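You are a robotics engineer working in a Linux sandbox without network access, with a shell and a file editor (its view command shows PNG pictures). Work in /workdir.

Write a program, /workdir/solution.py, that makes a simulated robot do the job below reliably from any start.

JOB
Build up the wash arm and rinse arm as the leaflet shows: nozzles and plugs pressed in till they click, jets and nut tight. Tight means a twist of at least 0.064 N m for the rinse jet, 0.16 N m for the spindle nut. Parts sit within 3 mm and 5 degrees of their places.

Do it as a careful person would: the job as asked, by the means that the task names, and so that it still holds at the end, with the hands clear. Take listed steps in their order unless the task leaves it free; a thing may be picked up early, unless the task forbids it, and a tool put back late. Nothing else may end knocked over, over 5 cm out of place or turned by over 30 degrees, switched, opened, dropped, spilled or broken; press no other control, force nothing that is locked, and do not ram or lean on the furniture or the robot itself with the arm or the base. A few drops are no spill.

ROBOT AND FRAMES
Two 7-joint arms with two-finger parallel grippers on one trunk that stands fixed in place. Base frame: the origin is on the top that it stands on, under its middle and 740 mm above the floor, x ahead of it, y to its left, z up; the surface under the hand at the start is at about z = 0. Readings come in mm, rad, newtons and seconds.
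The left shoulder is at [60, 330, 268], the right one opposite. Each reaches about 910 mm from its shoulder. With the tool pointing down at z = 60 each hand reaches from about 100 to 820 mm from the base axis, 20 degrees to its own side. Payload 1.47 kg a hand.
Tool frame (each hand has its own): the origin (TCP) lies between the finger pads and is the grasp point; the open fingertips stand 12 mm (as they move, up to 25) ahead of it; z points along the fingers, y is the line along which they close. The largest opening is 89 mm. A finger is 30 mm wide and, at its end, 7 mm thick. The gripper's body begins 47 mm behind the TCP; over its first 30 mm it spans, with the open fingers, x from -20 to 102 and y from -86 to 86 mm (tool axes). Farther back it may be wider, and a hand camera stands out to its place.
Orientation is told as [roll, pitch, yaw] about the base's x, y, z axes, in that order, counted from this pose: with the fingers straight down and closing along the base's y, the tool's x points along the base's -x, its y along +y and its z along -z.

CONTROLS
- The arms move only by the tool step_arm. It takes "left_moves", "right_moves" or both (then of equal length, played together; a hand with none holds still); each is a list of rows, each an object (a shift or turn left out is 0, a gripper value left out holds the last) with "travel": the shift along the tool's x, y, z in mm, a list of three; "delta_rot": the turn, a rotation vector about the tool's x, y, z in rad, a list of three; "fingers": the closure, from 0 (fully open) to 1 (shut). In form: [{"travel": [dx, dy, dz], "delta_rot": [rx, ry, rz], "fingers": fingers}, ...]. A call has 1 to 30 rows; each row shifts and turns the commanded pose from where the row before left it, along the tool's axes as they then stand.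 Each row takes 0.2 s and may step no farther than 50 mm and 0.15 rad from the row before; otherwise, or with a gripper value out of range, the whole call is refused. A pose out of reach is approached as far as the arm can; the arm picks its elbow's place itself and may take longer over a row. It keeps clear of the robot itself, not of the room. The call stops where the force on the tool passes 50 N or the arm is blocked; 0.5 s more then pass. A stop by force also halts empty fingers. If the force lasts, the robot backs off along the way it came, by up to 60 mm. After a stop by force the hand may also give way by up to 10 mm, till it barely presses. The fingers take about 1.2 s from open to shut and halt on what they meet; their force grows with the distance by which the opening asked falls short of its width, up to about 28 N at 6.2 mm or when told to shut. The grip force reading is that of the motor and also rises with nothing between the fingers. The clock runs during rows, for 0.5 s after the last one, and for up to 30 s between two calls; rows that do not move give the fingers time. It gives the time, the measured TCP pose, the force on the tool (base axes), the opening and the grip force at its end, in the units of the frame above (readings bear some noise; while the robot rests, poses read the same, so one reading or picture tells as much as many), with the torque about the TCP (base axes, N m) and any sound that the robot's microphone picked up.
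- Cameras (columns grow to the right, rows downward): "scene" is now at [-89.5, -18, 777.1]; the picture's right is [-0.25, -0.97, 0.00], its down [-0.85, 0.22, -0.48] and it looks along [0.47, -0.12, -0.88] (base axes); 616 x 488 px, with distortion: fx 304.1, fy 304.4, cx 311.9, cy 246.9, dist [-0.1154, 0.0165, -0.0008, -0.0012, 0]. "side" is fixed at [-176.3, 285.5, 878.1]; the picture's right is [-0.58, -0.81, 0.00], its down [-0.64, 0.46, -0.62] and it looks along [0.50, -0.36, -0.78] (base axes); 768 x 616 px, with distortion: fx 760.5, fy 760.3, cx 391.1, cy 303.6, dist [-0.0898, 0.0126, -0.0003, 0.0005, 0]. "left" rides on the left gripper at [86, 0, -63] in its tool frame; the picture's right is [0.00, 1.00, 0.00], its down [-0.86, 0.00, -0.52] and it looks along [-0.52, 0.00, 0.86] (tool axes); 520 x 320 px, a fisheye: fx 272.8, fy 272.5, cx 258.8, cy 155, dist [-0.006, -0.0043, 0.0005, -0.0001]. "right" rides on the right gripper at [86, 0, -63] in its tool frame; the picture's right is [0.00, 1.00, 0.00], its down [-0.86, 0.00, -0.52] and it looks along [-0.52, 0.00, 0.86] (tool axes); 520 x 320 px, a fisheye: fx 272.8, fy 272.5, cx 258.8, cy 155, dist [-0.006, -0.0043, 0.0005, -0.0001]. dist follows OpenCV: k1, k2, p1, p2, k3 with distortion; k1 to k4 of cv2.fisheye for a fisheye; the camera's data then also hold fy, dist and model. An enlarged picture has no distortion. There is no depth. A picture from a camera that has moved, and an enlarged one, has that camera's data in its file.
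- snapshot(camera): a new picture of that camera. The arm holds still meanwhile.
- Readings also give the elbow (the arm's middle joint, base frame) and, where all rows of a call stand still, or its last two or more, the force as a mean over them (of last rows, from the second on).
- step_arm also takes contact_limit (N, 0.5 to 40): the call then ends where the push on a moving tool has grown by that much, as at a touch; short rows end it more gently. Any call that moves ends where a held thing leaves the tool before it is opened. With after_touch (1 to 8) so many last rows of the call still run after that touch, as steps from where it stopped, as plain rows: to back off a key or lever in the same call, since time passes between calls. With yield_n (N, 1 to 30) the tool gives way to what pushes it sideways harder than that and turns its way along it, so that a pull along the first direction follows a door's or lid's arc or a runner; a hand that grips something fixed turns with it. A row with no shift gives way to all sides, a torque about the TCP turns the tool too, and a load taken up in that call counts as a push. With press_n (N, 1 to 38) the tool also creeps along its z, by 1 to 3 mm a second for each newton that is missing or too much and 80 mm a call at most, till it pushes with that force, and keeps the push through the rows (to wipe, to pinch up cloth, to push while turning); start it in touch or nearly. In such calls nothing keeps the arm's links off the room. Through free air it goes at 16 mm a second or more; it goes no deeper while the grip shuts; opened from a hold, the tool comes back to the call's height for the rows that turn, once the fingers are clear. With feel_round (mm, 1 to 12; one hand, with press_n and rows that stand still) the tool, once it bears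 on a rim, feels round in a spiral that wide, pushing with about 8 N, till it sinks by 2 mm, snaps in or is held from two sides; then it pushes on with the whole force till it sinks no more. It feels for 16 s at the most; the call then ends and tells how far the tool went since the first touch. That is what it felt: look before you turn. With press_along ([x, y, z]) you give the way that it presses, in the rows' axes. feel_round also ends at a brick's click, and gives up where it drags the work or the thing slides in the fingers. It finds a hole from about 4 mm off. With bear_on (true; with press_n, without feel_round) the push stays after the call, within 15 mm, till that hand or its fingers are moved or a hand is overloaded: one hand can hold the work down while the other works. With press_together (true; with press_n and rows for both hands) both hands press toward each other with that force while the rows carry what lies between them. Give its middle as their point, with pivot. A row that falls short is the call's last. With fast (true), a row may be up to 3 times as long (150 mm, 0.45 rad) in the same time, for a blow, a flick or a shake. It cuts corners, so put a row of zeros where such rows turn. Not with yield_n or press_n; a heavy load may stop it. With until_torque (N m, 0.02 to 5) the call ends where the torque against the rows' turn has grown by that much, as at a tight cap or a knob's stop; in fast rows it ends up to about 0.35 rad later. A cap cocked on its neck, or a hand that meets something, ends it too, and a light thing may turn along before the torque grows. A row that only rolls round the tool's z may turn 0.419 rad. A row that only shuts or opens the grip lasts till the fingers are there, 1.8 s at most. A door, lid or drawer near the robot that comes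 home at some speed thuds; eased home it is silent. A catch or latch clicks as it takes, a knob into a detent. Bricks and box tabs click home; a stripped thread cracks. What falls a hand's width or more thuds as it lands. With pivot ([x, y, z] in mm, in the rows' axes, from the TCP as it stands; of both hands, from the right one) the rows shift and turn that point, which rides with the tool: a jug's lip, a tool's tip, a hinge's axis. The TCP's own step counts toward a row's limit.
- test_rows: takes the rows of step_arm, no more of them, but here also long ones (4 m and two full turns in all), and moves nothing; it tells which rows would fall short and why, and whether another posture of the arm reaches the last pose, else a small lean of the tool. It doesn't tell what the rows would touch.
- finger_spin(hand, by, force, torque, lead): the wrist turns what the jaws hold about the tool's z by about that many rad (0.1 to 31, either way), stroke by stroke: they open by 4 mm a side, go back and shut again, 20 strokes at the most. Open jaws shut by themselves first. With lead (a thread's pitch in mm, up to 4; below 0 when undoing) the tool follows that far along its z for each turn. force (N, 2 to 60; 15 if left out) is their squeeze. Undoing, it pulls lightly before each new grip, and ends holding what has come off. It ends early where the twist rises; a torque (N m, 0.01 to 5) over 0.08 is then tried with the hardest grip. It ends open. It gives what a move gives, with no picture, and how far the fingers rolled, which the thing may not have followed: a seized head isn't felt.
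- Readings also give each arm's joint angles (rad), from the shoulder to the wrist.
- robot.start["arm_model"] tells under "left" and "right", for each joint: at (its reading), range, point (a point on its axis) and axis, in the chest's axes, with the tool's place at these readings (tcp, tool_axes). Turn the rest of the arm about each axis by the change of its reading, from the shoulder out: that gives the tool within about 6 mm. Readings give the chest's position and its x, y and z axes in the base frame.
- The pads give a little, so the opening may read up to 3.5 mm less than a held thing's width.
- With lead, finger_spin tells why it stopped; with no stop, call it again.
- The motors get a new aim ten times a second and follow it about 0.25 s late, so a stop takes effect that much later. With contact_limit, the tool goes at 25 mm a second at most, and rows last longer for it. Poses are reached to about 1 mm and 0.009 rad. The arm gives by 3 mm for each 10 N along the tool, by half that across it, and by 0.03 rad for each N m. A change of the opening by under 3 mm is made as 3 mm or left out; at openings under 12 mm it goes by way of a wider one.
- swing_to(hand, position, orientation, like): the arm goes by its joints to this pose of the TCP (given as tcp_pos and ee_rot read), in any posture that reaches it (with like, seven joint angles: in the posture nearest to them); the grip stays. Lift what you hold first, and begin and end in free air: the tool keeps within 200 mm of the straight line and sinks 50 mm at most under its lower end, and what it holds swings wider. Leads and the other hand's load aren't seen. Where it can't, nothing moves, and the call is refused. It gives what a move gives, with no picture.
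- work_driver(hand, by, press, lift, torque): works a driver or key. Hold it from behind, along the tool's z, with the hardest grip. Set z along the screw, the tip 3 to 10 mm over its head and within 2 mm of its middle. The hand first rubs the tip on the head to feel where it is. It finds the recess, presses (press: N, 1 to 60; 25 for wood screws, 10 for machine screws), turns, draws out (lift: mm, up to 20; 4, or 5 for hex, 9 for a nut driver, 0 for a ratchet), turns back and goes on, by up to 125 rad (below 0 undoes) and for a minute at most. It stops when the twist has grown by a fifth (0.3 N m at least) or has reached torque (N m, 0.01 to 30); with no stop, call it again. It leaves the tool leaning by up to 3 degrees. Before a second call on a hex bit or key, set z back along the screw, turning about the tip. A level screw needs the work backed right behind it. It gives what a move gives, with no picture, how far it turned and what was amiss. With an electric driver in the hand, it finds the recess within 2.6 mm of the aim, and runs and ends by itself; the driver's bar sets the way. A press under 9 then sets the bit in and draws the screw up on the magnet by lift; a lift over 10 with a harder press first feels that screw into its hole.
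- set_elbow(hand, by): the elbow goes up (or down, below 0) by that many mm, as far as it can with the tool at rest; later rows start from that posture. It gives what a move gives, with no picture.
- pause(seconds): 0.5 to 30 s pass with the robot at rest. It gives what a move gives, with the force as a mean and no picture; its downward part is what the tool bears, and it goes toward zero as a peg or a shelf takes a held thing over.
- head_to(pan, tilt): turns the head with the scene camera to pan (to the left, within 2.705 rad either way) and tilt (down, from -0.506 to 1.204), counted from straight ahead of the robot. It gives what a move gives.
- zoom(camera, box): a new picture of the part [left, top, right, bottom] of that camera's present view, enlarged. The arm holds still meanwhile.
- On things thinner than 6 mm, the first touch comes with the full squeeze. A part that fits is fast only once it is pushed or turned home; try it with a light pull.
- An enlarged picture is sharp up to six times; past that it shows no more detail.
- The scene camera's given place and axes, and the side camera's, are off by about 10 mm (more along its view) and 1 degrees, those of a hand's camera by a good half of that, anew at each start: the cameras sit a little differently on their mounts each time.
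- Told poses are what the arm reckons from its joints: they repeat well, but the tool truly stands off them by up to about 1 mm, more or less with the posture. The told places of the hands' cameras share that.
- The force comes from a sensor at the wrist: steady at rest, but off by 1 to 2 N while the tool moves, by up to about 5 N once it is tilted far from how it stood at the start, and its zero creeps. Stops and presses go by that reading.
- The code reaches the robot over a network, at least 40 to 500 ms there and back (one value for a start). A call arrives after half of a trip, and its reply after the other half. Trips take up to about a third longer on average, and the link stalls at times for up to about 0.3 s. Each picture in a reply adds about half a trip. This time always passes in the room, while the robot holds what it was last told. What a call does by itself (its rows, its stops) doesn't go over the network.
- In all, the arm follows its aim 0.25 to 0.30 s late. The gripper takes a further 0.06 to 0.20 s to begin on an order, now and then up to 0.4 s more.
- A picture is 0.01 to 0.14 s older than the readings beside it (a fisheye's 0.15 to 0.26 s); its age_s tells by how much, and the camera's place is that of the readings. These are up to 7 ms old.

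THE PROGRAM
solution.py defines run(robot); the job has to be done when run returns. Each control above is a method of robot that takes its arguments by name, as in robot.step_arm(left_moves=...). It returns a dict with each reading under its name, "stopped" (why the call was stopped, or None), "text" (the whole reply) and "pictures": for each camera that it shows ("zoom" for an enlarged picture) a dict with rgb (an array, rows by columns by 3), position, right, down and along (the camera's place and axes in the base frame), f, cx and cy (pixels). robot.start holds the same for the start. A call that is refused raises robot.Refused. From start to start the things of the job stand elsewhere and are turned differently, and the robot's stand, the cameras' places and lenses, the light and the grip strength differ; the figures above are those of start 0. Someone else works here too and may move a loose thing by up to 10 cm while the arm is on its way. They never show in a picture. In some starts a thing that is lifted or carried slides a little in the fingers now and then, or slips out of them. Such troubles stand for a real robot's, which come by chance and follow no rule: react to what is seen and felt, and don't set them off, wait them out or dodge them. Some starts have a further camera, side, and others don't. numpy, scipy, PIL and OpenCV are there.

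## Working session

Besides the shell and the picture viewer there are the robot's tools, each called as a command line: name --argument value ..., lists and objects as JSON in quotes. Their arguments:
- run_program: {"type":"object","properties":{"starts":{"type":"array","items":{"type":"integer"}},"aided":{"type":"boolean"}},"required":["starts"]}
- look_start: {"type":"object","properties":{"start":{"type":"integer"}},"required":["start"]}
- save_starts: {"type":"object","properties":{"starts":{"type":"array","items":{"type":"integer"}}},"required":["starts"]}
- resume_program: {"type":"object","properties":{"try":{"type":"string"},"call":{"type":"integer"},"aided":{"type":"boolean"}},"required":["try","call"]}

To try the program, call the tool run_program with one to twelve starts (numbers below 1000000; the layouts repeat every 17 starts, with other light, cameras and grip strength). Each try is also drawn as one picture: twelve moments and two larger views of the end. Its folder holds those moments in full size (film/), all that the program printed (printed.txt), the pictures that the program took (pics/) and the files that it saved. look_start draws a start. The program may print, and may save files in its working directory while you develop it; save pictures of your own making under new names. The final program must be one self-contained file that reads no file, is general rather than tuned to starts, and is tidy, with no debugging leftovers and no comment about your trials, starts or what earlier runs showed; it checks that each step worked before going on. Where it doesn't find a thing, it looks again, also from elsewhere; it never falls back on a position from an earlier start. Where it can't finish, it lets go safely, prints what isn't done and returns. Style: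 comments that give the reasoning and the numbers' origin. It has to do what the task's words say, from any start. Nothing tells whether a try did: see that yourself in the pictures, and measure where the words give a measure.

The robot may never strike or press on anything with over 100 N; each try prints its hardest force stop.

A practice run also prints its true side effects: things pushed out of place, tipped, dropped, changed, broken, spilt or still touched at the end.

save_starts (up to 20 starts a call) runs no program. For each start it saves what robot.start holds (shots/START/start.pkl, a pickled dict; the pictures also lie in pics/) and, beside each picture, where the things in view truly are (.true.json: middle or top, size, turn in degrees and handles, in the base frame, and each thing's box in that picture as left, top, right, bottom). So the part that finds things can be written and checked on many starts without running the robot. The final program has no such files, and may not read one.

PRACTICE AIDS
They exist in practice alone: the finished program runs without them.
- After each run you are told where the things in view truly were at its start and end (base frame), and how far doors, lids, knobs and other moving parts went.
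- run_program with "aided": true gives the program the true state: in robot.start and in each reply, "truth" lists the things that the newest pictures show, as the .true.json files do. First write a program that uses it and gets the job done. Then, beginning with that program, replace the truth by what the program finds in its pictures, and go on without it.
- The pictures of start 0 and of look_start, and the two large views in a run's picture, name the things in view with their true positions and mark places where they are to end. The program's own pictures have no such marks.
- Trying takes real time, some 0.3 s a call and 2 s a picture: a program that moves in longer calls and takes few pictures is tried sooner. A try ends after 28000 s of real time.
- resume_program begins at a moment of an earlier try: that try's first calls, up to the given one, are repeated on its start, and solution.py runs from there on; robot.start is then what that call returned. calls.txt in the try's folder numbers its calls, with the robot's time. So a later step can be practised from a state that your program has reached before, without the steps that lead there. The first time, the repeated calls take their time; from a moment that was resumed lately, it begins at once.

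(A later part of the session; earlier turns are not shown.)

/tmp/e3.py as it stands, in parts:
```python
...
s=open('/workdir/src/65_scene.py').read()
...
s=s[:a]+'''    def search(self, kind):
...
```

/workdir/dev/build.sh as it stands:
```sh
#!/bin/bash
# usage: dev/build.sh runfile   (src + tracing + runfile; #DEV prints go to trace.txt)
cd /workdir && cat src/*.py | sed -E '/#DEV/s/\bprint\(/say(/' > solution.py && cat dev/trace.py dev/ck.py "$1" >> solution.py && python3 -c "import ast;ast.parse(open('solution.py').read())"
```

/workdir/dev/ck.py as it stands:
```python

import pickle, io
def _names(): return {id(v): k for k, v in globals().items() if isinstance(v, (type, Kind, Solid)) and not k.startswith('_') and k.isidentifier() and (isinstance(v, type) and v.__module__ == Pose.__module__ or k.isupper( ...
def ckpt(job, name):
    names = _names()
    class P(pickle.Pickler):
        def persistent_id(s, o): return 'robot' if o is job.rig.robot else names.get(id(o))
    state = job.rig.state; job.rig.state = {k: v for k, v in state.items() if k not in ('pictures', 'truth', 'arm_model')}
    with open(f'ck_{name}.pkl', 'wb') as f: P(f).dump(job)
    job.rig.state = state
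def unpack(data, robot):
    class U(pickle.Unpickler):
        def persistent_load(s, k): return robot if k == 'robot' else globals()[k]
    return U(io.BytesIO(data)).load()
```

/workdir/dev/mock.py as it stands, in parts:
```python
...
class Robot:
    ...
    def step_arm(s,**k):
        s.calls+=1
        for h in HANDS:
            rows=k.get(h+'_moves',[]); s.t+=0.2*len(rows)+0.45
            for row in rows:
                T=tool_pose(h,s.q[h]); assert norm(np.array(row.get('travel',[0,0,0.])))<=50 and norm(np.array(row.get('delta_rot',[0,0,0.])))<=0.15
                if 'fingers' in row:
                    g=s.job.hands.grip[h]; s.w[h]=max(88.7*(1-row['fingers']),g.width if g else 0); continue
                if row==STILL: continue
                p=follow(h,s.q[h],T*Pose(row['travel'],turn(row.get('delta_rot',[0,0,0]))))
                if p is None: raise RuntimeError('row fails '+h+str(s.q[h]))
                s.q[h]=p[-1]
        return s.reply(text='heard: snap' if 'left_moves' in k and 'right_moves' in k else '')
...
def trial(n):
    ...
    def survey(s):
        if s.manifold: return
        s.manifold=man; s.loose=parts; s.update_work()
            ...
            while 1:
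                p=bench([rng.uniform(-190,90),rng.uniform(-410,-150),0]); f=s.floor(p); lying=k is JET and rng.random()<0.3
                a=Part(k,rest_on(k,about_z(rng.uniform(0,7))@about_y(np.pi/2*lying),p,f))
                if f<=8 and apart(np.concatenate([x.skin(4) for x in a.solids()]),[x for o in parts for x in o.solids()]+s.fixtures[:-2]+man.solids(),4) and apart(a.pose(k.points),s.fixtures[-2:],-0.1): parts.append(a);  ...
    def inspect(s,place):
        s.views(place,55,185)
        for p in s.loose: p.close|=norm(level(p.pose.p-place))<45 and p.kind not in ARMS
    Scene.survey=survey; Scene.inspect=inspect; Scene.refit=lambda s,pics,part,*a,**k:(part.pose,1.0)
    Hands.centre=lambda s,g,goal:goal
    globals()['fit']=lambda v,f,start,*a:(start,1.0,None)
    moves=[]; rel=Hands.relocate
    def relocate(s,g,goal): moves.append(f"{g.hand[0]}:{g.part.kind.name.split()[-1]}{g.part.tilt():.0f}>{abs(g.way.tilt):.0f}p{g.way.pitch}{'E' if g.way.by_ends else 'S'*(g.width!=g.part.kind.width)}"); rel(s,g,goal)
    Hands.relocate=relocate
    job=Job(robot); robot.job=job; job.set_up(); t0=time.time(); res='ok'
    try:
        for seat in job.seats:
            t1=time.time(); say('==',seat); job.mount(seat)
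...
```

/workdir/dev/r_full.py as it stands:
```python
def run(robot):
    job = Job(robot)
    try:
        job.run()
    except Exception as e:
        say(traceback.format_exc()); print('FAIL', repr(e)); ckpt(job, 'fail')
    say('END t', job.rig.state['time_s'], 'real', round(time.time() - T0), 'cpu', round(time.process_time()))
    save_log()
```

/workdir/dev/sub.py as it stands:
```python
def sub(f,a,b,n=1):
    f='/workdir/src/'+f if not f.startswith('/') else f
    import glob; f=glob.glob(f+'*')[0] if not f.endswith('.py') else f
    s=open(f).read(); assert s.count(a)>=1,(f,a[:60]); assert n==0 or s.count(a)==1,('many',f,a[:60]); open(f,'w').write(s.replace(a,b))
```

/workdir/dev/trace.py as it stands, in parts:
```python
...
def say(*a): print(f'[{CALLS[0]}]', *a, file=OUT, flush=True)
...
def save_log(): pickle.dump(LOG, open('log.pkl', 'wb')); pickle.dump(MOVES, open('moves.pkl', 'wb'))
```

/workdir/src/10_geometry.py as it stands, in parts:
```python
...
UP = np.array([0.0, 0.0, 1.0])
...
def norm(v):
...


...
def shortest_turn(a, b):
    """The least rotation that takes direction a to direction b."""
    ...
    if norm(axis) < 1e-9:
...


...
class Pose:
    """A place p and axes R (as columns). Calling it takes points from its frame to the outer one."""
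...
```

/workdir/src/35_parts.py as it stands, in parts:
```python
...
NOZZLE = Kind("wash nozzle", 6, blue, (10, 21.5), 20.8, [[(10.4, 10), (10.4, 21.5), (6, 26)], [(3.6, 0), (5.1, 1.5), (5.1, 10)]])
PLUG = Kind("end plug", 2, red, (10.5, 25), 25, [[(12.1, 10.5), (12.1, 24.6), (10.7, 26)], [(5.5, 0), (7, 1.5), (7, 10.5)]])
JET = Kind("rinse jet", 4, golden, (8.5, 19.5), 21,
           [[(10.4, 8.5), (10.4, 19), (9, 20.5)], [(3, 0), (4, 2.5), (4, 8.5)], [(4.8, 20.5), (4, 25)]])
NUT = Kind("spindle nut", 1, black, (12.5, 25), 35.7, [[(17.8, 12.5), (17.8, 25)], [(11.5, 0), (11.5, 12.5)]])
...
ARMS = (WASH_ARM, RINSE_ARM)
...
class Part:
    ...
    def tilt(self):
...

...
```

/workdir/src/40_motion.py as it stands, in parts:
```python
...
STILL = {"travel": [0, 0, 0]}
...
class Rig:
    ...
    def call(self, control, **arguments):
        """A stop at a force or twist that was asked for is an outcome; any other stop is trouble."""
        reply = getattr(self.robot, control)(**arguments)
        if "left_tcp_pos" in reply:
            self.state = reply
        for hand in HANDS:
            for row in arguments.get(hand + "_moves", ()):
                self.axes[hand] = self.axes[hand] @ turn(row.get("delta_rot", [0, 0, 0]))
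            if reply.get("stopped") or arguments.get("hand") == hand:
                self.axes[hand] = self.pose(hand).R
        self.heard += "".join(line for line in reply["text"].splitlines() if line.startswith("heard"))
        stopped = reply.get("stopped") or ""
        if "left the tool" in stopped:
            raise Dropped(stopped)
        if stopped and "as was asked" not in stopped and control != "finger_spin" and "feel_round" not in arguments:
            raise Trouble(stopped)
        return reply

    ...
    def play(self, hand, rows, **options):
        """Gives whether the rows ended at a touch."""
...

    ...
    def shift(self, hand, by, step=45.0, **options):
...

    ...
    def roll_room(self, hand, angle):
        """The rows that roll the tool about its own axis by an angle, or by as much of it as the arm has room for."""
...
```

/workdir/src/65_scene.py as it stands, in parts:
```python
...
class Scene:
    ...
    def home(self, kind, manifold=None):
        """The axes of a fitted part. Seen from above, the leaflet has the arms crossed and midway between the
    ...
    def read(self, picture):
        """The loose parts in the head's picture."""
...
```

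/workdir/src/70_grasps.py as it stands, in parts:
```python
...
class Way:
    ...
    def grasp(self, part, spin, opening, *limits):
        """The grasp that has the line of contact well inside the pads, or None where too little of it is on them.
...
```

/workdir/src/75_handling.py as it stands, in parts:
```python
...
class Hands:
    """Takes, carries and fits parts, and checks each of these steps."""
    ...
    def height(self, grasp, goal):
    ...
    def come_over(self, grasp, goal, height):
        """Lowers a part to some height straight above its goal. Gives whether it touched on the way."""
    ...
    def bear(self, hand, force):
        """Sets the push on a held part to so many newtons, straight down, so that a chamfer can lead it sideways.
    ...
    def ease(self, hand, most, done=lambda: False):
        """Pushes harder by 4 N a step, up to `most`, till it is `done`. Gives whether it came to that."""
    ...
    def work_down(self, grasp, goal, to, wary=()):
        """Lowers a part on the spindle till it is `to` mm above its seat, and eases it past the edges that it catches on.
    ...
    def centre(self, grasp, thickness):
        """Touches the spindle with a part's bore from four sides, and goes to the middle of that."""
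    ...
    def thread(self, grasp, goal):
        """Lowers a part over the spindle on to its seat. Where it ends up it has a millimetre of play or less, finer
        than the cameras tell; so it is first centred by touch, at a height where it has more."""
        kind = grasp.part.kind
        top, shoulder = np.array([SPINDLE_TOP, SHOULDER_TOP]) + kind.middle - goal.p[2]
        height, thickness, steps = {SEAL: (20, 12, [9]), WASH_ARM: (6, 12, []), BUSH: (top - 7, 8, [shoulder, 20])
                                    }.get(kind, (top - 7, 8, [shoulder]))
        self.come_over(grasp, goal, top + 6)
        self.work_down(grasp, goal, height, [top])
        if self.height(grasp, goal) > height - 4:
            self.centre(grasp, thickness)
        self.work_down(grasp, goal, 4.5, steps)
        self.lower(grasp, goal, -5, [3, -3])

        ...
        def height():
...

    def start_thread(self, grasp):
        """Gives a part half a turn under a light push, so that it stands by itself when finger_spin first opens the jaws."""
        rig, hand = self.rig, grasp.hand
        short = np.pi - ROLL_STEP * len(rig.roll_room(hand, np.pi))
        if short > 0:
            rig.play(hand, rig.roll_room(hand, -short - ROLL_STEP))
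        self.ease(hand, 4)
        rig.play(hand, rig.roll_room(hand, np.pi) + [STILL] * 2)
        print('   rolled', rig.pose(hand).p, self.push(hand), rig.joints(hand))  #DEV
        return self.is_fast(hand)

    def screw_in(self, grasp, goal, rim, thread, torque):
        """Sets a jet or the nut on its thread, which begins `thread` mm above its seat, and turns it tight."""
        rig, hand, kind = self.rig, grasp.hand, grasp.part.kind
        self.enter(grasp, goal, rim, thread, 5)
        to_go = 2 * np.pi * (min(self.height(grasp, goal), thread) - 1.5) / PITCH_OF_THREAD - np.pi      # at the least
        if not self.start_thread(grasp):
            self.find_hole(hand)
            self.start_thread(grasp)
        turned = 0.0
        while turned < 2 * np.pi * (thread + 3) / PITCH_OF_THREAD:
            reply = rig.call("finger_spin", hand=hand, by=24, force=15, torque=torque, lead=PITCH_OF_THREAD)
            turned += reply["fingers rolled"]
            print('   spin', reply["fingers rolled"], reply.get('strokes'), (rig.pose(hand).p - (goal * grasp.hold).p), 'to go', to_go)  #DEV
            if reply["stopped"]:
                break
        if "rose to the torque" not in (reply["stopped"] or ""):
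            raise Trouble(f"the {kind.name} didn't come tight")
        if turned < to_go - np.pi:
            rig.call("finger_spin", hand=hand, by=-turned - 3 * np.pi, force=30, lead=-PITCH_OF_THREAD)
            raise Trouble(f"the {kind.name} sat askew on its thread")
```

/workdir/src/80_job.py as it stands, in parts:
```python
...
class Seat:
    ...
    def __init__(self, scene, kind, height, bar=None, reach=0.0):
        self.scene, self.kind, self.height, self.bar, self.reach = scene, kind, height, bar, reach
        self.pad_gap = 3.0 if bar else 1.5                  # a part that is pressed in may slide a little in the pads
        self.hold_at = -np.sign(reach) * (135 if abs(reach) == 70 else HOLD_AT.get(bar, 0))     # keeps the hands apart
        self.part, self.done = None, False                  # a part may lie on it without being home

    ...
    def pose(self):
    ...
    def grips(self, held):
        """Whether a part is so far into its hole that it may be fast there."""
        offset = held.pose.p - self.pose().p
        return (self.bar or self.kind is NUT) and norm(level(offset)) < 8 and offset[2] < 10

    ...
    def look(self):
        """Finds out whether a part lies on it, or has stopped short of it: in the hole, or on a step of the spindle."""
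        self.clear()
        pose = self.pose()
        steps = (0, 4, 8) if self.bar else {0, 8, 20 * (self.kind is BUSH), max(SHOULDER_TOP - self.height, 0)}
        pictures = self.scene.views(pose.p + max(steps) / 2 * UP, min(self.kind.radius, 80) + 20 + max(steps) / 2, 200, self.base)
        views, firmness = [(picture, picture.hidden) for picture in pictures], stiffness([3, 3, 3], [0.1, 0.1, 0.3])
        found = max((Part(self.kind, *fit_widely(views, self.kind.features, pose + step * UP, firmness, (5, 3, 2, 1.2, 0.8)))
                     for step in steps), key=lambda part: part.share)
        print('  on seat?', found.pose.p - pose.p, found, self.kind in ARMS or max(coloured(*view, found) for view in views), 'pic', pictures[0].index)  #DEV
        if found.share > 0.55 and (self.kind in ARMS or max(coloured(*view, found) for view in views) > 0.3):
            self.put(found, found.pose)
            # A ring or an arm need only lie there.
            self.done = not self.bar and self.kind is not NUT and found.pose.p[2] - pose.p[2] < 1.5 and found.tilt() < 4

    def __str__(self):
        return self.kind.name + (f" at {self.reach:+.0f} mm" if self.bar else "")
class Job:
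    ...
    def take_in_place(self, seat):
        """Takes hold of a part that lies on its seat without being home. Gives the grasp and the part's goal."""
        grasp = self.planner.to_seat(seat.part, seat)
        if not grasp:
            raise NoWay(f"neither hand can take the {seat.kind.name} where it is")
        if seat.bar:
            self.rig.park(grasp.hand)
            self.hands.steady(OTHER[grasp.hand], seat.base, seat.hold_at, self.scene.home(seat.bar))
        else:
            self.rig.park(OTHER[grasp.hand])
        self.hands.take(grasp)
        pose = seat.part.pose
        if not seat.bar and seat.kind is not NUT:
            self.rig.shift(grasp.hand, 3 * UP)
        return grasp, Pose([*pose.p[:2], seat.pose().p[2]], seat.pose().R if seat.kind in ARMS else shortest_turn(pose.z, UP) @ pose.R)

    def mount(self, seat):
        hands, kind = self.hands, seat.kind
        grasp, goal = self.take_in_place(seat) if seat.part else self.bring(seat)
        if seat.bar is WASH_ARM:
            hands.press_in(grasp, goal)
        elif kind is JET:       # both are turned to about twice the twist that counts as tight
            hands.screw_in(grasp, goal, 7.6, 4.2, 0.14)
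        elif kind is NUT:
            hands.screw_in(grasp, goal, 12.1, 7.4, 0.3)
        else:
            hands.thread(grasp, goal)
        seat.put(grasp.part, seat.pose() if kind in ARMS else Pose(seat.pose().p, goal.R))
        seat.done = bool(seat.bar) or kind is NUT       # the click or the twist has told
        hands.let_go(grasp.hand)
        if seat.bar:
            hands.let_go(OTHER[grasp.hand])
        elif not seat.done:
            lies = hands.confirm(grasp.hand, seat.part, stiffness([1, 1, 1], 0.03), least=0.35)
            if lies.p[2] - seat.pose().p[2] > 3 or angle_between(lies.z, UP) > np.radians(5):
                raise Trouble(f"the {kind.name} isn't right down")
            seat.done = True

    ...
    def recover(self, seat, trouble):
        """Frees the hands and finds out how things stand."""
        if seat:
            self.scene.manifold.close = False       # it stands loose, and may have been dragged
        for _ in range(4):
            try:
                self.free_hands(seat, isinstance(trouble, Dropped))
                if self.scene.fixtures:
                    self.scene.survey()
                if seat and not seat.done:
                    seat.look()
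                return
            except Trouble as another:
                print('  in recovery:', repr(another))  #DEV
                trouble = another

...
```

```bash
cd /workdir && cat > /tmp/e5.py <<'EOF'
exec(open('/workdir/dev/sub.py').read())
sub('80','''                if seat and not seat.done:
                    seat.look()
                return
''','''                if seat and not seat.done and seat.look():
                    self.scene.survey()     # the head took it for a loose part
                return
''')
sub('80','''found.tilt() < 4
''','''found.tilt() < 4
        return bool(self.part)
''')
sub('80','''        pose = seat.part.pose
        if not seat.bar and seat.kind is not NUT:
            self.rig.shift(grasp.hand, 3 * UP)
        return grasp, Pose([*pose.p[:2], seat.pose().p[2]], seat.pose().R if seat.kind in ARMS else shortest_turn(pose.z, UP) @ pose.R)
''','''        pose, home = seat.part.pose, seat.pose()
        place = [*pose.p[:2], home.p[2]] if seat.fastens else home.p
        return grasp, home if seat.kind in ARMS else Pose(place, shortest_turn(pose.z, UP) @ pose.R)
''')
sub('80','''        self.part, self.done = None, False  ''','''        self.fastens = bool(bar) or kind is NUT             # a ring or an arm need only lie there
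        self.part, self.done = None, False  ''')
sub('80','''        return (self.bar or self.kind is NUT) and norm''','''        return self.fastens and norm''')
sub('80','''            # A ring or an arm need only lie there.
            self.done = not self.bar and self.kind is not NUT and found''','''            self.done = not self.fastens and found''')
sub('80','''        seat.done = bool(seat.bar) or kind is NUT       # the click''','''        seat.done = seat.fastens        # the click''')
sub('75','''        self.come_over(grasp, goal, top + 6)
        self.work_down(grasp, goal, height, [top])
        if self.height(grasp, goal) > height - 4:
            self.centre(grasp, thickness)
''','''        if self.height(grasp, goal) < height:       # it was taken where it had stuck
            self.rig.shift(grasp.hand, (height - self.height(grasp, goal)) * UP, 4)
        self.come_over(grasp, goal, top + 6)
        self.work_down(grasp, goal, height, [top])
        self.centre(grasp, thickness)
''')
sub('75','def start_thread(self, grasp):','def start_thread(self, grasp, torque):')
sub('75','rig.play(hand, rig.roll_room(hand, np.pi) + [STILL] * 2)','rig.play(hand, rig.roll_room(hand, np.pi) + [STILL] * 2, until_torque=torque)')
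sub('75','self.start_thread(grasp)','self.start_thread(grasp, torque)',0)
sub('40','''        if stopped and "as was asked" not in stopped and control != "finger_spin" and "feel_round" not in arguments:''',
'''        if stopped and "as was asked" not in stopped and not {"torque", "lead", "until_torque", "feel_round"} & set(arguments):''')
sub('/workdir/dev/mock.py',"norm(np.array(row.get('delta_rot',[0,0,0.])))<=0.15","(norm(np.array(row.get('delta_rot',[0,0,0.])))<=0.15 or 'travel' not in row)")
sub('/workdir/dev/mock.py',"Pose(row['travel'],","Pose(row.get('travel',[0,0,0]),")
sub('/workdir/dev/mock.py',"Hands.centre=lambda s,g,goal:goal","Hands.centre=lambda s,g,t:None; Hands.is_fast=lambda s,h:True\n    def ease(s,hand,most,done=lambda:False):\n        if not done(): s.bear(hand,4)\n        return done()\n    Hands.ease=ease")
EOF
python3 /tmp/e5.py && dev/build.sh dev/r_full.py && export OMP_NUM_THREADS=1 && (python3 dev/mock.py 0 1 2 3 4 > /tmp/o1 2>&1 & python3 dev/mock.py 5 6 9 14 15 > /tmp/o2 2>&1; wait); cat /tmp/o1 /tmp/o2
```

```text
0 ok cpu 36 sim 2087 calls 807 l:nozzle90>90p0E r:nozzle90>0p-60 l:nozzle90>90p0 l:nozzle90>0p-60 l:nozzle90>0p-60 l:nozzle90>90p0E l:nozzle90>0p34 l:nozzle90>90p0 l:nozzle90>0p-60 r:nozzle90>0p-60 r:jet90>0p-60
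1 ok cpu 42 sim 2177 calls 859 r:sleeve0>0p0 r:nut0>0p0 l:nozzle90>90p15 l:nozzle90>0p-60 l:nozzle90>90p34 l:nozzle90>0p-56 l:nozzle90>90p-30 r:nozzle90>0p-56 l:nozzle90>0p30 l:nozzle90>0p-60 l:plug0>0p0 r:jet90>90p-15 l:jet90>0p-60
2 ok cpu 62 sim 2424 calls 978 r:bush0>0p0 r:jet0>0p0 r:nozzle90>0p-60 l:nozzle90>90p-15 l:nozzle90>0p30 l:nozzle90>90p15 l:nozzle90>0p30 l:nozzle90>90p0 r:nozzle90>0p-60 l:nozzle90>0p-48 l:nozzle90>90p0E l:nozzle90>0p-56 r:jet0>0p-48 r:jet0>0p15 r:jet0>0p30
3 ok cpu 45 sim 2218 calls 880 r:sleeve0>0p0 l:nozzle0>0p0 r:bush180>110p-40 r:bush110>90p-30 l:bush90>0p-60 l:nozzle90>90p0 l:nozzle90>0p30 l:nozzle90>90p0E l:nozzle90>0p-60 l:nozzle99>90p0 l:nozzle90>0p-60 l:nozzle90>90p15 l:nozzle90>0p30 l:plug0>0p0 l:jet90>0p-60
4 ok cpu 73 sim 2379 calls 947 r:sleeve0>0p0 r:washer0>0p0 r:jet0>0p0 l:nozzle90>90p0 l:nozzle90>0p-60 l:nozzle90>90p15 l:nozzle90>0p-60 l:nozzle90>90p15 l:nozzle90>0p-56 l:nozzle90>90p0E l:nozzle90>90p15 l:nozzle90>0p-60 l:nozzle90>0p-56 r:jet0>90p-56 r:jet0>0p30 [rinse jet at -70 mm 29s] l:jet90>0p-60 r:jet90>90p0E r:jet90>0p-60
5 ok cpu 33 sim 1955 calls 764 r:bush0>0p0 l:nozzle0>0p0 r:nut0>0p0 l:nozzle90>0p-60 l:nozzle90>90p-15 l:nozzle90>0p34 l:nozzle90>90p-30 l:nozzle90>0p30 l:nozzle90>0p-60 l:plug0>0p0
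6 ok cpu 38 sim 2196 calls 868 r:sleeve0>0p0 r:jet90>0p-60 l:nozzle90>0p-56 l:nozzle90>90p0E l:nozzle90>0p-60 l:nozzle90>90p0 r:nozzle90>0p30 l:nozzle99>90p0 r:nozzle90>0p30 l:nozzle90>90p15 l:nozzle90>0p-56 l:nozzle90>0p-56 l:plug0>0p0 l:plug90>0p-56
9 ok cpu 42 sim 2121 calls 831 r:bush0>0p0 r:sleeve0>0p0 l:nozzle90>0p-60 l:nozzle90>90p0 l:nozzle90>0p-56 l:nozzle90>0p-56 l:nozzle90>90p0E l:nozzle90>0p-60 l:nozzle90>0p-60 l:nozzle90>0p30 l:plug0>0p0 l:plug180>110p15 l:plug110>90p34 l:plug90>0p-48 r:jet0>0p15
    blocker of thrust[237. 113.  12.] t0 a169 s1.00 : rinse[193.  47.  20.] t5 a-116 s1.00?
    blocker of thrust[237. 113.  12.] t0 a169 s1.00 : rinse[193.  47.  20.] t5 a-116 s1.00
    blocker of nozzle[290.1 410.6  10.4] t90 a109 s1.00 : plug[307.  387.    8.3] t180 a-97 s1.00?
14 ok cpu 54 sim 2299 calls 913 l:arm5>0p15 r:bush0>0p0 r:sleeve0>0p0 l:nozzle90>90p0 l:nozzle90>0p-60 l:nozzle90>0p-60 l:nozzle90>90p-15 r:nozzle90>0p-60 l:nozzle90>90p15 r:nozzle90>0p-56 l:nozzle90>90p-15 l:nozzle90>0p-56 l:nozzle90>0p-60 l:plug0>0p-15 l:plug180>110p15 l:plug110>90p-40 l:plug90>0p30 r:jet90>0p-60
15 ok cpu 36 sim 2095 calls 814 r:bush0>0p0 r:sleeve0>0p0 r:nut0>0p0 l:nozzle90>0p-60 l:nozzle90>90p0 l:nozzle90>0p34 l:nozzle90>0p34 l:nozzle90>90p15 l:nozzle90>0p-60 l:nozzle90>0p-48 l:plug0>0p0 r:jet90>0p-60
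```

```bash
cd /workdir && cat > dev/r_short.py <<'EOF'
def run(robot):
    job = Job(robot)
    job.seats = [s for s in job.seats if not s.bar or (s.kind is NOZZLE and s.reach in (140,)) or (s.kind is PLUG and s.reach < 0) or (s.kind is JET and s.reach in (70, -135))]
    try:
        job.run()
    except Exception as e:
        say(traceback.format_exc()); print('FAIL', repr(e)); ckpt(job, 'fail')
    say('END t', job.rig.state['time_s'], 'real', round(time.time() - T0), 'cpu', round(time.process_time()))
    save_log()
EOF
dev/build.sh dev/r_short.py
```

```text
(no output)
```

run_program --starts '[1,3,7,8,10]' --aided true

```text
start 1: the program ran to its end; ended at 1662 s after 878 calls; force stops 0; side effects: none; picture: runs/031_start1/film.png
truly, at the start (base frame, mm): arm manifold middle [320.0, 50.0, 77.0], turned -90.0 degrees; seal ring middle [355.0, 189.0, 12.0], turned 163.0 degrees; thrust washer middle [177.0, 189.0, 12.0], turned 176.0 degrees; wash arm middle [445.0, 150.0, 29.0], turned -90.0 degrees; bearing bush middle [207.0, -57.0, 24.0], turned -95.0 degrees; spacer sleeve middle [340.0, -75.0, 16.0], turned 90.0 degrees; rinse arm middle [132.0, 13.0, 14.0], turned 83.0 degrees; top washer middle [369.0, -207.0, 12.0], turned -127.0 degrees; wash nozzle middle [195.0, 243.0, 19.0], turned -59.0 degrees; wash nozzle middle [166.0, 375.0, 19.0], turned 46.0 degrees; wash nozzle middle [220.0, 339.0, 19.0], turned -21.0 degrees; wash nozzle middle [368.0, 420.0, 11.0], turned 158.0 degrees; wash nozzle middle [315.0, 298.0, 23.0], turned 90.0 degrees; wash nozzle middle [167.0, 302.0, 19.0], turned -139.0 degrees; end plug middle [306.0, 405.0, 13.0], turned 135.0 degrees; end plug middle [222.0, 426.0, 13.0],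 turned -128.0 degrees
truly, at the end (base frame, mm): arm manifold middle [320.0, 50.0, 77.0], turned -90.0 degrees; seal ring middle [320.0, 50.0, 43.0], turned 163.0 degrees; thrust washer middle [320.0, 50.0, 52.0], turned 146.0 degrees; wash arm middle [319.0, 50.0, 69.0], turned 91.0 degrees; bearing bush middle [319.0, 50.0, 76.0], turned -123.0 degrees; spacer sleeve middle [320.0, 50.0, 99.0], turned -11.0 degrees; rinse arm middle [320.0, 50.0, 116.0], turned -180.0 degrees; top washer middle [320.0, 50.0, 129.0], turned -96.0 degrees; wash nozzle middle [198.0, 239.0, 19.0], turned -64.0 degrees; wash nozzle middle [170.0, 377.0, 19.0], turned 26.0 degrees; wash nozzle middle [224.0, 336.0, 19.0], turned -26.0 degrees; wash nozzle middle [368.0, 420.0, 11.0], turned 158.0 degrees; wash nozzle middle [317.0, 190.0, 79.0], turned 60.0 degrees; wash nozzle middle [163.0, 298.0, 19.0], turned -135.0 degrees; end plug middle [322.0, -131.0, 79.0], turned 106.0 degrees; end plug middle [222.0, 426.0, 13.0], turned -128.0 degrees
wash arm: the spacer sleeve isn't where it should be
rinse arm: no rinse arm is to be had
The wash arm and the rinse arm are built up.

start 3: the program ran to its end; ended at 1253 s after 951 calls; force stops 1, the hardest at 50 N; side effects: none; picture: runs/031_start3/film.png
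truly, at the start (base frame, mm): arm manifold middle [370.0, 0.0, 77.0], turned -90.0 degrees; seal ring middle [315.0, 125.0, 12.0], turned 90.0 degrees; thrust washer middle [405.0, 125.0, 12.0], turned 90.0 degrees; wash arm middle [505.0, 92.0, 29.0], turned 88.0 degrees; bearing bush middle [139.0, -90.0, 16.0], turned 26.0 degrees; spacer sleeve middle [389.0, -100.0, 16.0], turned -75.0 degrees; rinse arm middle [183.0, 115.0, 15.0], turned -112.0 degrees; top washer middle [379.0, -391.0, 4.0], turned 56.0 degrees; wash nozzle middle [310.0, 300.0, 23.0], turned 90.0 degrees; wash nozzle middle [422.0, 355.0, 11.0], turned -55.0 degrees; wash nozzle middle [365.0, 197.0, 23.0], turned -2.0 degrees; wash nozzle middle [347.0, 336.0, 19.0], turned 19.0 degrees; wash nozzle middle [280.0, 396.0, 11.0], turned -170.0 degrees; wash nozzle middle [294.0, 349.0, 12.0], turned 51.0 degrees; end plug middle [359.0, 387.0, 13.0], turned -82.0 degrees; end plug middle [420.0, 248.0, 23.0], turned 90.0 degrees
truly, at the end (base frame, mm): arm manifold middle [369.0, 0.0, 77.0], turned -90.0 degrees; seal ring middle [369.0, 0.0, 43.0], turned 60.0 degrees; thrust washer middle [369.0, 0.0, 52.0], turned 162.0 degrees; wash arm middle [369.0, 1.0, 69.0], turned 91.0 degrees; bearing bush middle [369.0, 0.0, 76.0], turned -148.0 degrees; spacer sleeve middle [370.0, 1.0, 99.0], turned -39.0 degrees; rinse arm middle [369.0, 0.0, 116.0], turned 0.0 degrees; top washer middle [379.0, -391.0, 4.0], turned 56.0 degrees; wash nozzle middle [309.0, 300.0, 23.0], turned 90.0 degrees; wash nozzle middle [422.0, 355.0, 11.0], turned -55.0 degrees; wash nozzle middle [367.0, 141.0, 79.0], turned 61.0 degrees; wash nozzle middle [351.0, 337.0, 19.0], turned 19.0 degrees; wash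 nozzle middle [280.0, 396.0, 11.0], turned -170.0 degrees; wash nozzle middle [292.0, 348.0, 11.0], turned 67.0 degrees; end plug middle [359.0, 387.0, 13.0], turned -82.0 degrees; end plug middle [372.0, -180.0, 79.0], turned 89.0 degrees
thrust washer: the thrust washer has slid in the fingers
rinse arm: stopped in row 5 (left hand): the held thing left the tool; the commanded pose is now the measured one
rinse jet at +70 mm: stopped in row 2 (left hand): the force on the tool passed its limit at 50 N (the readings are from after the stop); the commanded pose is now the measured one
rinse jet at +70 mm: neither hand can take the rinse jet where it is
rinse jet at +70 mm: neither hand can take the rinse jet where it is
rinse jet at +70 mm: neither hand can take the rinse jet where it is
rinse jet at +70 mm: neither hand can take the rinse jet where it is
rinse jet at +70 mm: neither hand can take the rinse jet where it is
rinse jet at +70 mm: neither hand can take the rinse jet where it is
rinse jet at +70 mm: neither hand can take the rinse jet where it is
Not done: rinse jet at +70 mm, rinse jet at -135 mm, top washer, spindle nut

start 7: the program ran to its end; ended at 2290 s after 1254 calls; force stops 0; side effects: none; picture: runs/031_start7/film.png
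truly, at the start (base frame, mm): arm manifold middle [320.0, 0.0, 77.0], turned -90.0 degrees; seal ring middle [196.0, 135.0, 12.0], turned 34.0 degrees; thrust washer middle [328.0, 113.0, 12.0], turned -4.0 degrees; wash arm middle [445.0, 100.0, 29.0], turned -90.0 degrees; bearing bush middle [247.0, -131.0, 24.0], turned 173.0 degrees; spacer sleeve middle [340.0, -125.0, 16.0], turned 90.0 degrees; rinse arm middle [190.0, -80.0, 25.0], turned -90.0 degrees; top washer middle [407.0, -316.0, 12.0], turned 105.0 degrees; wash nozzle middle [198.0, 325.0, 19.0], turned -39.0 degrees; wash nozzle middle [169.0, 251.0, 19.0], turned -24.0 degrees; wash nozzle middle [373.0, 247.0, 23.0], turned 52.0 degrees; wash nozzle middle [269.0, 152.0, 19.0], turned -2.0 degrees; wash nozzle middle [225.0, 212.0, 19.0], turned 94.0 degrees; wash nozzle middle [312.0, 387.0, 11.0], turned -168.0 degrees; end plug middle [289.0, 346.0, 14.0], turned -176.0 degrees; end plug middle [355.0, 360.0, 12.0], turned 4.0 degrees
truly, at the end (base frame, mm): arm manifold middle [319.0, 0.0, 77.0], turned -90.0 degrees; seal ring middle [319.0, -1.0, 43.0], turned -149.0 degrees; thrust washer middle [318.0, -1.0, 52.0], turned 177.0 degrees; wash arm middle [319.0, 0.0, 69.0], turned 89.0 degrees; bearing bush middle [319.0, 0.0, 76.0], turned 144.0 degrees; spacer sleeve middle [319.0, 0.0, 99.0], turned 164.0 degrees; rinse arm middle [319.0, 0.0, 116.0], turned -180.0 degrees; top washer middle [318.0, 0.0, 129.0], turned 164.0 degrees; wash nozzle middle [201.0, 322.0, 19.0], turned -38.0 degrees; wash nozzle middle [173.0, 248.0, 19.0], turned -24.0 degrees; wash nozzle middle [372.0, 247.0, 23.0], turned 52.0 degrees; wash nozzle middle [321.0, 140.0, 79.0], turned -26.0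 degrees; wash nozzle middle [224.0, 217.0, 19.0], turned 92.0 degrees; wash nozzle middle [312.0, 387.0, 11.0], turned -168.0 degrees; end plug middle [315.0, -181.0, 79.0], turned 134.0 degrees; end plug middle [355.0, 360.0, 12.0], turned 4.0 degrees
wash arm: the wash arm has slid in the fingers
bearing bush: the bearing bush doesn't go down the spindle
rinse arm: the rinse arm isn't where it was seen
rinse arm: the rinse arm isn't where it was seen
rinse arm: the rinse arm isn't where it was seen
line_up: the arms don't stay in line
line_up: the arms don't stay in line
line_up: the arms don't stay in line
Not done: lining up the arms

start 8: the program ran to its end; ended at 1762 s after 971 calls; force stops 0; side effects: none; picture: runs/031_start8/film.png
truly, at the start (base frame, mm): arm manifold middle [370.0, 0.0, 77.0], turned -90.0 degrees; seal ring middle [315.0, 125.0, 12.0], turned 90.0 degrees; thrust washer middle [405.0, 125.0, 12.0], turned 90.0 degrees; wash arm middle [495.0, 100.0, 29.0], turned -90.0 degrees; bearing bush middle [442.0, -145.0, 24.0], turned 123.0 degrees; spacer sleeve middle [390.0, -125.0, 16.0], turned 90.0 degrees; rinse arm middle [226.0, 6.0, 24.0], turned 86.0 degrees; top washer middle [351.0, -182.0, 12.0], turned 163.0 degrees; wash nozzle middle [267.0, 384.0, 11.0], turned -148.0 degrees; wash nozzle middle [366.0, 392.0, 11.0], turned -123.0 degrees; wash nozzle middle [324.0, 336.0, 18.0], turned 40.0 degrees; wash nozzle middle [274.0, 232.0, 19.0], turned 25.0 degrees; wash nozzle middle [419.0, 365.0, 11.0], turned -56.0 degrees; wash nozzle middle [221.0, 196.0, 19.0], turned -1.0 degrees; end plug middle [251.0, 288.0, 21.0], turned -167.0 degrees; end plug middle [420.0, 248.0, 23.0], turned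 90.0 degrees
truly, at the end (base frame, mm): arm manifold middle [370.0, -1.0, 77.0], turned -90.0 degrees; seal ring middle [370.0, 0.0, 43.0], turned 117.0 degrees; thrust washer middle [370.0, 0.0, 52.0], turned -60.0 degrees; wash arm middle [370.0, 0.0, 69.0], turned -90.0 degrees; bearing bush middle [370.0, 0.0, 76.0], turned 120.0 degrees; spacer sleeve middle [370.0, 0.0, 99.0], turned 64.0 degrees; rinse arm middle [370.0, 0.0, 116.0], turned -2.0 degrees; top washer middle [370.0, 0.0, 129.0], turned 163.0 degrees; wash nozzle middle [267.0, 384.0, 11.0], turned -148.0 degrees; wash nozzle middle [366.0, 392.0, 11.0], turned -123.0 degrees; wash nozzle middle [324.0, 335.0, 18.0], turned 40.0 degrees; wash nozzle middle [369.0, 140.0, 79.0], turned 17.0 degrees; wash nozzle middle [419.0, 365.0, 11.0], turned -56.0 degrees; wash nozzle middle [221.0, 196.0, 19.0], turned -1.0 degrees; end plug middle [251.0, 288.0, 21.0], turned -167.0 degrees; end plug middle [372.0, -181.0, 79.0], turned 32.0 degrees
spacer sleeve: the spacer sleeve has slid in the fingers
line_up: the arms don't stay in line
The wash arm and the rinse arm are built up.

start 10: the program ran to its end; ended at 1002 s after 608 calls; force stops 0; side effects: none; picture: runs/031_start10/film.png
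truly, at the start (base frame, mm): arm manifold middle [320.0, 50.0, 77.0], turned -90.0 degrees; seal ring middle [265.0, 175.0, 12.0], turned 90.0 degrees; thrust washer middle [337.0, 164.0, 12.0], turned 140.0 degrees; wash arm middle [445.0, 150.0, 29.0], turned -90.0 degrees; bearing bush middle [265.0, -75.0, 24.0], turned 90.0 degrees; spacer sleeve middle [324.0, -69.0, 16.0], turned 0.0 degrees; rinse arm middle [167.0, 15.0, 25.0], turned -84.0 degrees; top washer middle [286.0, -346.0, 4.0], turned -95.0 degrees; wash nozzle middle [175.0, 204.0, 19.0], turned -141.0 degrees; wash nozzle middle [171.0, 290.0, 19.0], turned 150.0 degrees; wash nozzle middle [217.0, 323.0, 19.0], turned -178.0 degrees; wash nozzle middle [321.0, 414.0, 11.0], turned -91.0 degrees; wash nozzle middle [200.0, 361.0, 19.0], turned 157.0 degrees; wash nozzle middle [315.0, 246.0, 23.0], turned 90.0 degrees; end plug middle [266.0, 444.0, 13.0], turned 83.0 degrees; end plug middle [368.0, 418.0, 13.0], turned -2.0 degrees
truly, at the end (base frame, mm): arm manifold middle [320.0, 50.0, 77.0], turned -90.0 degrees; seal ring middle [320.0, 50.0, 43.0], turned 30.0 degrees; thrust washer middle [319.0, 50.0, 52.0], turned 140.0 degrees; wash arm middle [95.0, 478.0, 13.0], turned -149.0 degrees; bearing bush middle [240.0, -38.0, 24.0], turned -180.0 degrees; spacer sleeve middle [241.0, 156.0, 16.0], turned 40.0 degrees; rinse arm middle [167.0, 15.0, 25.0], turned -84.0 degrees; top washer middle [286.0, -346.0, 4.0], turned -95.0 degrees; wash nozzle middle [171.0, 207.0, 19.0], turned 140.0 degrees; wash nozzle middle [174.0, 294.0, 19.0], turned 49.0 degrees; wash nozzle middle [217.0, 328.0, 19.0], turned 89.0 degrees; wash nozzle middle [321.0, 414.0, 11.0], turned -91.0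 degrees; wash nozzle middle [203.0, 366.0, 19.0], turned 61.0 degrees; wash nozzle middle [466.0, 424.0, 13.0], turned 129.0 degrees; end plug middle [266.0, 444.0, 13.0], turned 83.0 degrees; end plug middle [368.0, 418.0, 13.0], turned -2.0 degrees
wash arm: the wash arm doesn't go down the spindle
wash arm: the wash arm isn't where it was seen
wash arm: the wash arm isn't where it was seen
wash arm: the wash arm isn't where it was seen
wash arm: the wash arm isn't where it was seen
wash arm: the wash arm isn't where it was seen
wash arm: the wash arm isn't where it was seen
wash arm: the wash arm isn't where it was seen
Not done: wash arm, bearing bush, wash nozzle at +140 mm, end plug at -180 mm, spacer sleeve, rinse arm, rinse jet at +70 mm, rinse jet at -135 mm, top washer, spindle nut
```

```bash
cd /workdir; cat dev/t.sh dev/tr.sh dev/pics.py; . dev/t.sh; echo ---- 10; W=210 t 031_start10 1 22 22
```

```text
t () 
{ 
    n=$(grep "TROUBLE" runs/$1/trace.txt | sed -n "$2p" | sed -E 's/\[([0-9]+)\].*/\1/');
    W=${W:-170} dev/tr.sh $1 $((n-$3)) $((n+$4));
    echo
}
#!/bin/bash
# dev/tr.sh run [from-call [to-call]]
awk -v a=${2:-0} -v b=${3:-99999} '/^\[[0-9]+\]/{n=substr($1,2,length($1)-2)+0} n>=a && n<=b' /workdir/runs/$1/trace.txt | grep -v '^  File\|^    \|Traceback\|^$\|as was asked' | sed -E 's/ +/ /g; s/\[ /[/g; s/ \]/]/g' | cut -c1-${W:-200}
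# usage: dev/pics.py size run:i,j,k run:...   -> /tmp/v.png
exec(open('/workdir/dev/off.py').read())
size=int(sys.argv[1]); ims=[]
for a in sys.argv[2:]:
    run,idx=a.split(':'); L=Log(run)
    for i in idx.split(','):
        p=L[int(i)]; im=cv2.resize(bgr(p,1.15),(size,size),interpolation=cv2.INTER_AREA); cv2.putText(im,f'{run[9:]}:{i}',(3,14),0,0.5,(0,255,255),1); ims.append(im)
n=min(len(ims),1600//size); ims+=[ims[0]*0]*(-len(ims)%n)
cv2.imwrite('/tmp/v.png',np.vstack([np.hstack(ims[k:k+n]) for k in range(0,len(ims),n)]))
---- 10
[287] touched False False -0.13 [0.25 -0.42 -0.13]
[289] grip 58.0 58 27.8 [1.62 -0.68 0.04]
[292] swing off left [0.1 0.04 0.07 2.47 1.05 0.81 -2.24] -> [0.52 -0.01 -0.27 2.25 0.91 1.13 -1.13] got [0.15 -0.01 0.11 2.25 0.92 1.13 -1.13]
[299] in hand [0.37 0.08 0.24] [0.01 1.37 0.01] 0.29 w 58.0 pic 57
[299] slid? [-8.11 -0.38 10.67] [0.31 0.53 -0.39] 0.5
[299] refit manifold[320.8 50.3 0.] t0 a-0 s0.78 by [-0.5 -0.35 -0.] [0. 0. -0.09] 0.66 pic 57
[301] lower 130.1 -> 96.4 False [-0.42 0.7 96.24] [0.13 -0.44 0.08]
[303] lower 95.6 -> 6 True [-0.02 -0.7 16.04] [0.33 -0.24 -0.22]
[304] bear 4 [320.1 47.3 99.8] [-0.13 0.21 2.58]
[305] bear 6.6 [320. 47.4 99.8] [1.09 -0.3 8.11]
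[306] bear 10 [320. 47.4 99.8] [0.5 0.31 11.02]
[307] bear 10 [320. 47.4 99.8] [-0.9 -0.04 8.71]
[308] bear 0 [319.9 47.6 99.9] [0.05 -0.41 0.58]
[308] TROUBLE wash arm Trouble("the wash arm doesn't go down the spindle") None
[310] put down at [105.72 470.26 13.]
[315] in hand [0.1 0. 0.24] [0. 0.46 -0.01] 0.21 w 58.0 pic 58
[315] slid? [-13.36 -0.16 16.11] [0.03 -7.34 -0.07] 0.55
[316] lower 80.0 -> 8 True [-0.27 -0.36 47.44] [-0.33 -0.69 0.15]
[320] refit wash[105.7 470.3 13.] t0 a30 s0.86 by [-0.22 -0.02 0.] [0. -0.01 -1.39] 0.1 pic 59
[320] in recovery: Trouble("the wash arm isn't where it should be")
```

```bash
cd /workdir && W=230 dev/tr.sh 031_start10 255 292; python3 dev/pics.py 400 031_start10:55,56,57,58 031_start8:$(grep -m1 -A12 "===== wash arm" runs/031_start8/trace.txt >/dev/null; grep "in hand" runs/031_start8/trace.txt | grep "w 5[78]" | sed -E 's/.*pic //' | head -1) 031_start7:$(grep "in hand" runs/031_start7/trace.txt | grep "w 5[78]" | sed -E 's/.*pic //' | paste -sd,); grep -h -A2 "in hand.*w 5[78]" runs/031_start*/trace.txt | cut -c1-170; grep -h -A1 "in hand.*w 5[78]" runs/030_start*/trace.txt | cut -c1-170
```

```text
[259] refit nozzle[465.6 424.6 15.8] t0 a38 s0.89 by [0.32 -0.52 -0.] [0.07 0.03 0.18] 0.88 pic 51
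[267] inspect [253.27 -126.4 19.] [jet[252.1 -126.2 22.1] t0 a-0 s0.84]
[277] refit wash[443.3 149.1 32.6] t1 a90 s0.94? by [2.18 0.78 -3.31] [-0.2 0.41 -0.11] 0.86 pic 54
[277] take left wash[445.4 149.9 29.3] t1 a90 s0.86 lean 40.0 (-40, 0, 58) spot [-7.5 0. 12.98] 70 1.91
[284] refit wash[445.4 149.9 29.3] t1 a90 s0.86 by [0.06 -0.3 -0.02] [-0.04 0.01 -0.02] 0.89 pic 56
[287] touched False False -0.13 [0.25 -0.42 -0.13]
[289] grip 58.0 58 27.8 [1.62 -0.68 0.04]
[292] swing off left [0.1 0.04 0.07 2.47 1.05 0.81 -2.24] -> [0.52 -0.01 -0.27 2.25 0.91 1.13 -1.13] got [0.15 -0.01 0.11 2.25 0.92 1.13 -1.13]
[320]   in hand [-1.29 -0.13  0.7 ] [-0.04  0.24  0.04] 0.88 w 58.0 pic 67
[320]   refit manifold[319.6  50.3   0. ] t0 a0 s0.83 by [1.67 0.86 0.  ] [ 0.    0.   -0.25] 0.77 pic 67
[323]   lower 129.6 -> 96.4 False [ 0.19 -0.36 95.84] [ 0.18 -0.04  0.01]
--
[299]   in hand [0.37 0.08 0.24] [0.01 1.37 0.01] 0.29 w 58.0 pic 57
[299]   slid? [-8.11 -0.38 10.67] [ 0.31  0.53 -0.39] 0.5
[299]   refit manifold[320.8  50.3   0. ] t0 a-0 s0.78 by [-0.5  -0.35 -0.  ] [ 0.    0.   -0.09] 0.66 pic 57
--
[315]   in hand [0.1  0.   0.24] [ 0.    0.46 -0.01] 0.21 w 58.0 pic 58
[315]   slid? [-13.36  -0.16  16.11] [ 0.03 -7.34 -0.07] 0.55
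[316]   lower 80.0 -> 8 True [-0.27 -0.36 47.44] [-0.33 -0.69  0.15]
--
[312]   in hand [-0.4   0.22  1.68] [-0.53  0.11  0.66] 0.81 w 58.0 pic 73
[312]   refit manifold[369.9  -0.8   0. ] t0 a0 s0.77 by [-1.01  0.48 -0.  ] [ 0.    0.   -0.38] 0.85 pic 73
[314]   lower 130.0 -> 96.4 False [ 0.51 -0.44 96.04] [-0.05 -0.04  0.09]
--
[292]   in hand [-1.72  0.17  1.17] [-0.05 -2.28  0.09] 0.56 w 58.1 pic 57
[292]   slid? [-4.1  -0.08  4.05] [-0.15  0.02  0.19] 0.83
[292] TROUBLE wash arm Trouble('the wash arm has slid in the fingers') None
--
[296]   in hand [ 0.41  0.08 -0.32] [-0.05 -0.06  0.02] 0.82 w 58.1 pic 58
[298]   lower 78.2 -> 8 False [0.22 0.25 7.1 ] [0.21 0.1  0.08]
[299]   lower 7.1 -> -6 True [-1.08 -0.15 -0.8 ] [0.11 0.   0.68]
--
[363]   in hand [-1.76  0.32  0.76] [-0.15 -2.77  0.2 ] 0.6 w 58.1 pic 79
[363]   slid? [-5.    0.14  6.01] [-0.26  0.19  0.34] 0.83
[363]   refit manifold[320.1   0.1  -0. ] t0 a-0 s0.80 by [0.25 0.13 0.  ] [ 0.   -0.   -0.09] 0.72 pic 79
--
[238]   in hand [-0.39 -0.11 -0.31] [ 0.01  0.18 -0.  ] 0.88 w 58.0 pic 50
[238]   refit manifold[368.9   0.7  -0. ] t0 a-2 s0.62 by [ 1.76 -1.45  0.  ] [-0.   -0.    0.03] 0.71 pic 50
[240]   lower 130.1 -> 96.4 False [-0.69 -0.07 96.84] [-0.06 -0.34  0.28]
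[177]   in hand [ 1.25  0.28 -0.26] [ 0.05  0.55 -0.  ] 0.92 w 58.0 pic 40
[177]   refit manifold[ 369.6 -101.     0. ] t0 a-0 s0.84 by [0. 0. 0.] [0. 0. 0.] 0.0 pic 40
--
[338]   in hand [-0.86  0.28  1.07] [-0.18 -0.3   0.28] 0.87 w 57.9 pic 64
[338]   refit manifold[369.   -1.2  -0. ] t0 a-1 s0.79 by [0. 0. 0.] [0. 0. 0.] 0.0 pic 64
--
[273]   in hand [-0.17 -0.59 -0.2 ] [ 0.13  0.47 -0.22] 0.85 w 58.1 pic 55
[273]   refit manifold[370.7  -0.4   0. ] t0 a-0 s0.76 by [0. 0. 0.] [0. 0. 0.] 0.0 pic 55
--
[278]   in hand [ 0.76 -0.44 -0.74] [ 0.13  0.35 -0.17] 0.93 w 58.0 pic 59
[278]   refit manifold[319.7 -49.6   0. ] t0 a1 s0.59 by [0. 0. 0.] [0. 0. 0.] 0.0 pic 59
--
[254]   in hand [-0.72 -0.13  0.82] [ 0.1  0.  -0.1] 0.86 w 58.0 pic 58
[254]   refit manifold[304.6 -62.7   0. ] t0 a-5 s0.68 by [0. 0. 0.] [0. 0. 0.] 0.0 pic 58
--
[270]   in hand [-1.27  0.23  0.95] [-0.17  0.72  0.24] 0.89 w 58.1 pic 55
[270]   refit manifold[370.7  50.   -0. ] t0 a-1 s0.82 by [0. 0. 0.] [0. 0. 0.] 0.0 pic 55
--
[197]   in hand [ 1.15 -0.45  0.12] [ 0.    0.62 -0.03] 0.88 w 58.0 pic 45
[197]   refit manifold[370.6 -49.6   0. ] t0 a-0 s0.87 by [0. 0. 0.] [0. 0. 0.] 0.0 pic 45
--
[248]   in hand [-0.87 -0.47  0.58] [ 0.05  0.05 -0.07] 0.84 w 58.1 pic 50
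[248]   refit manifold[370.6  -0.6  -0. ] t0 a-1 s0.74 by [0. 0. 0.] [0. 0. 0.] 0.0 pic 50
```

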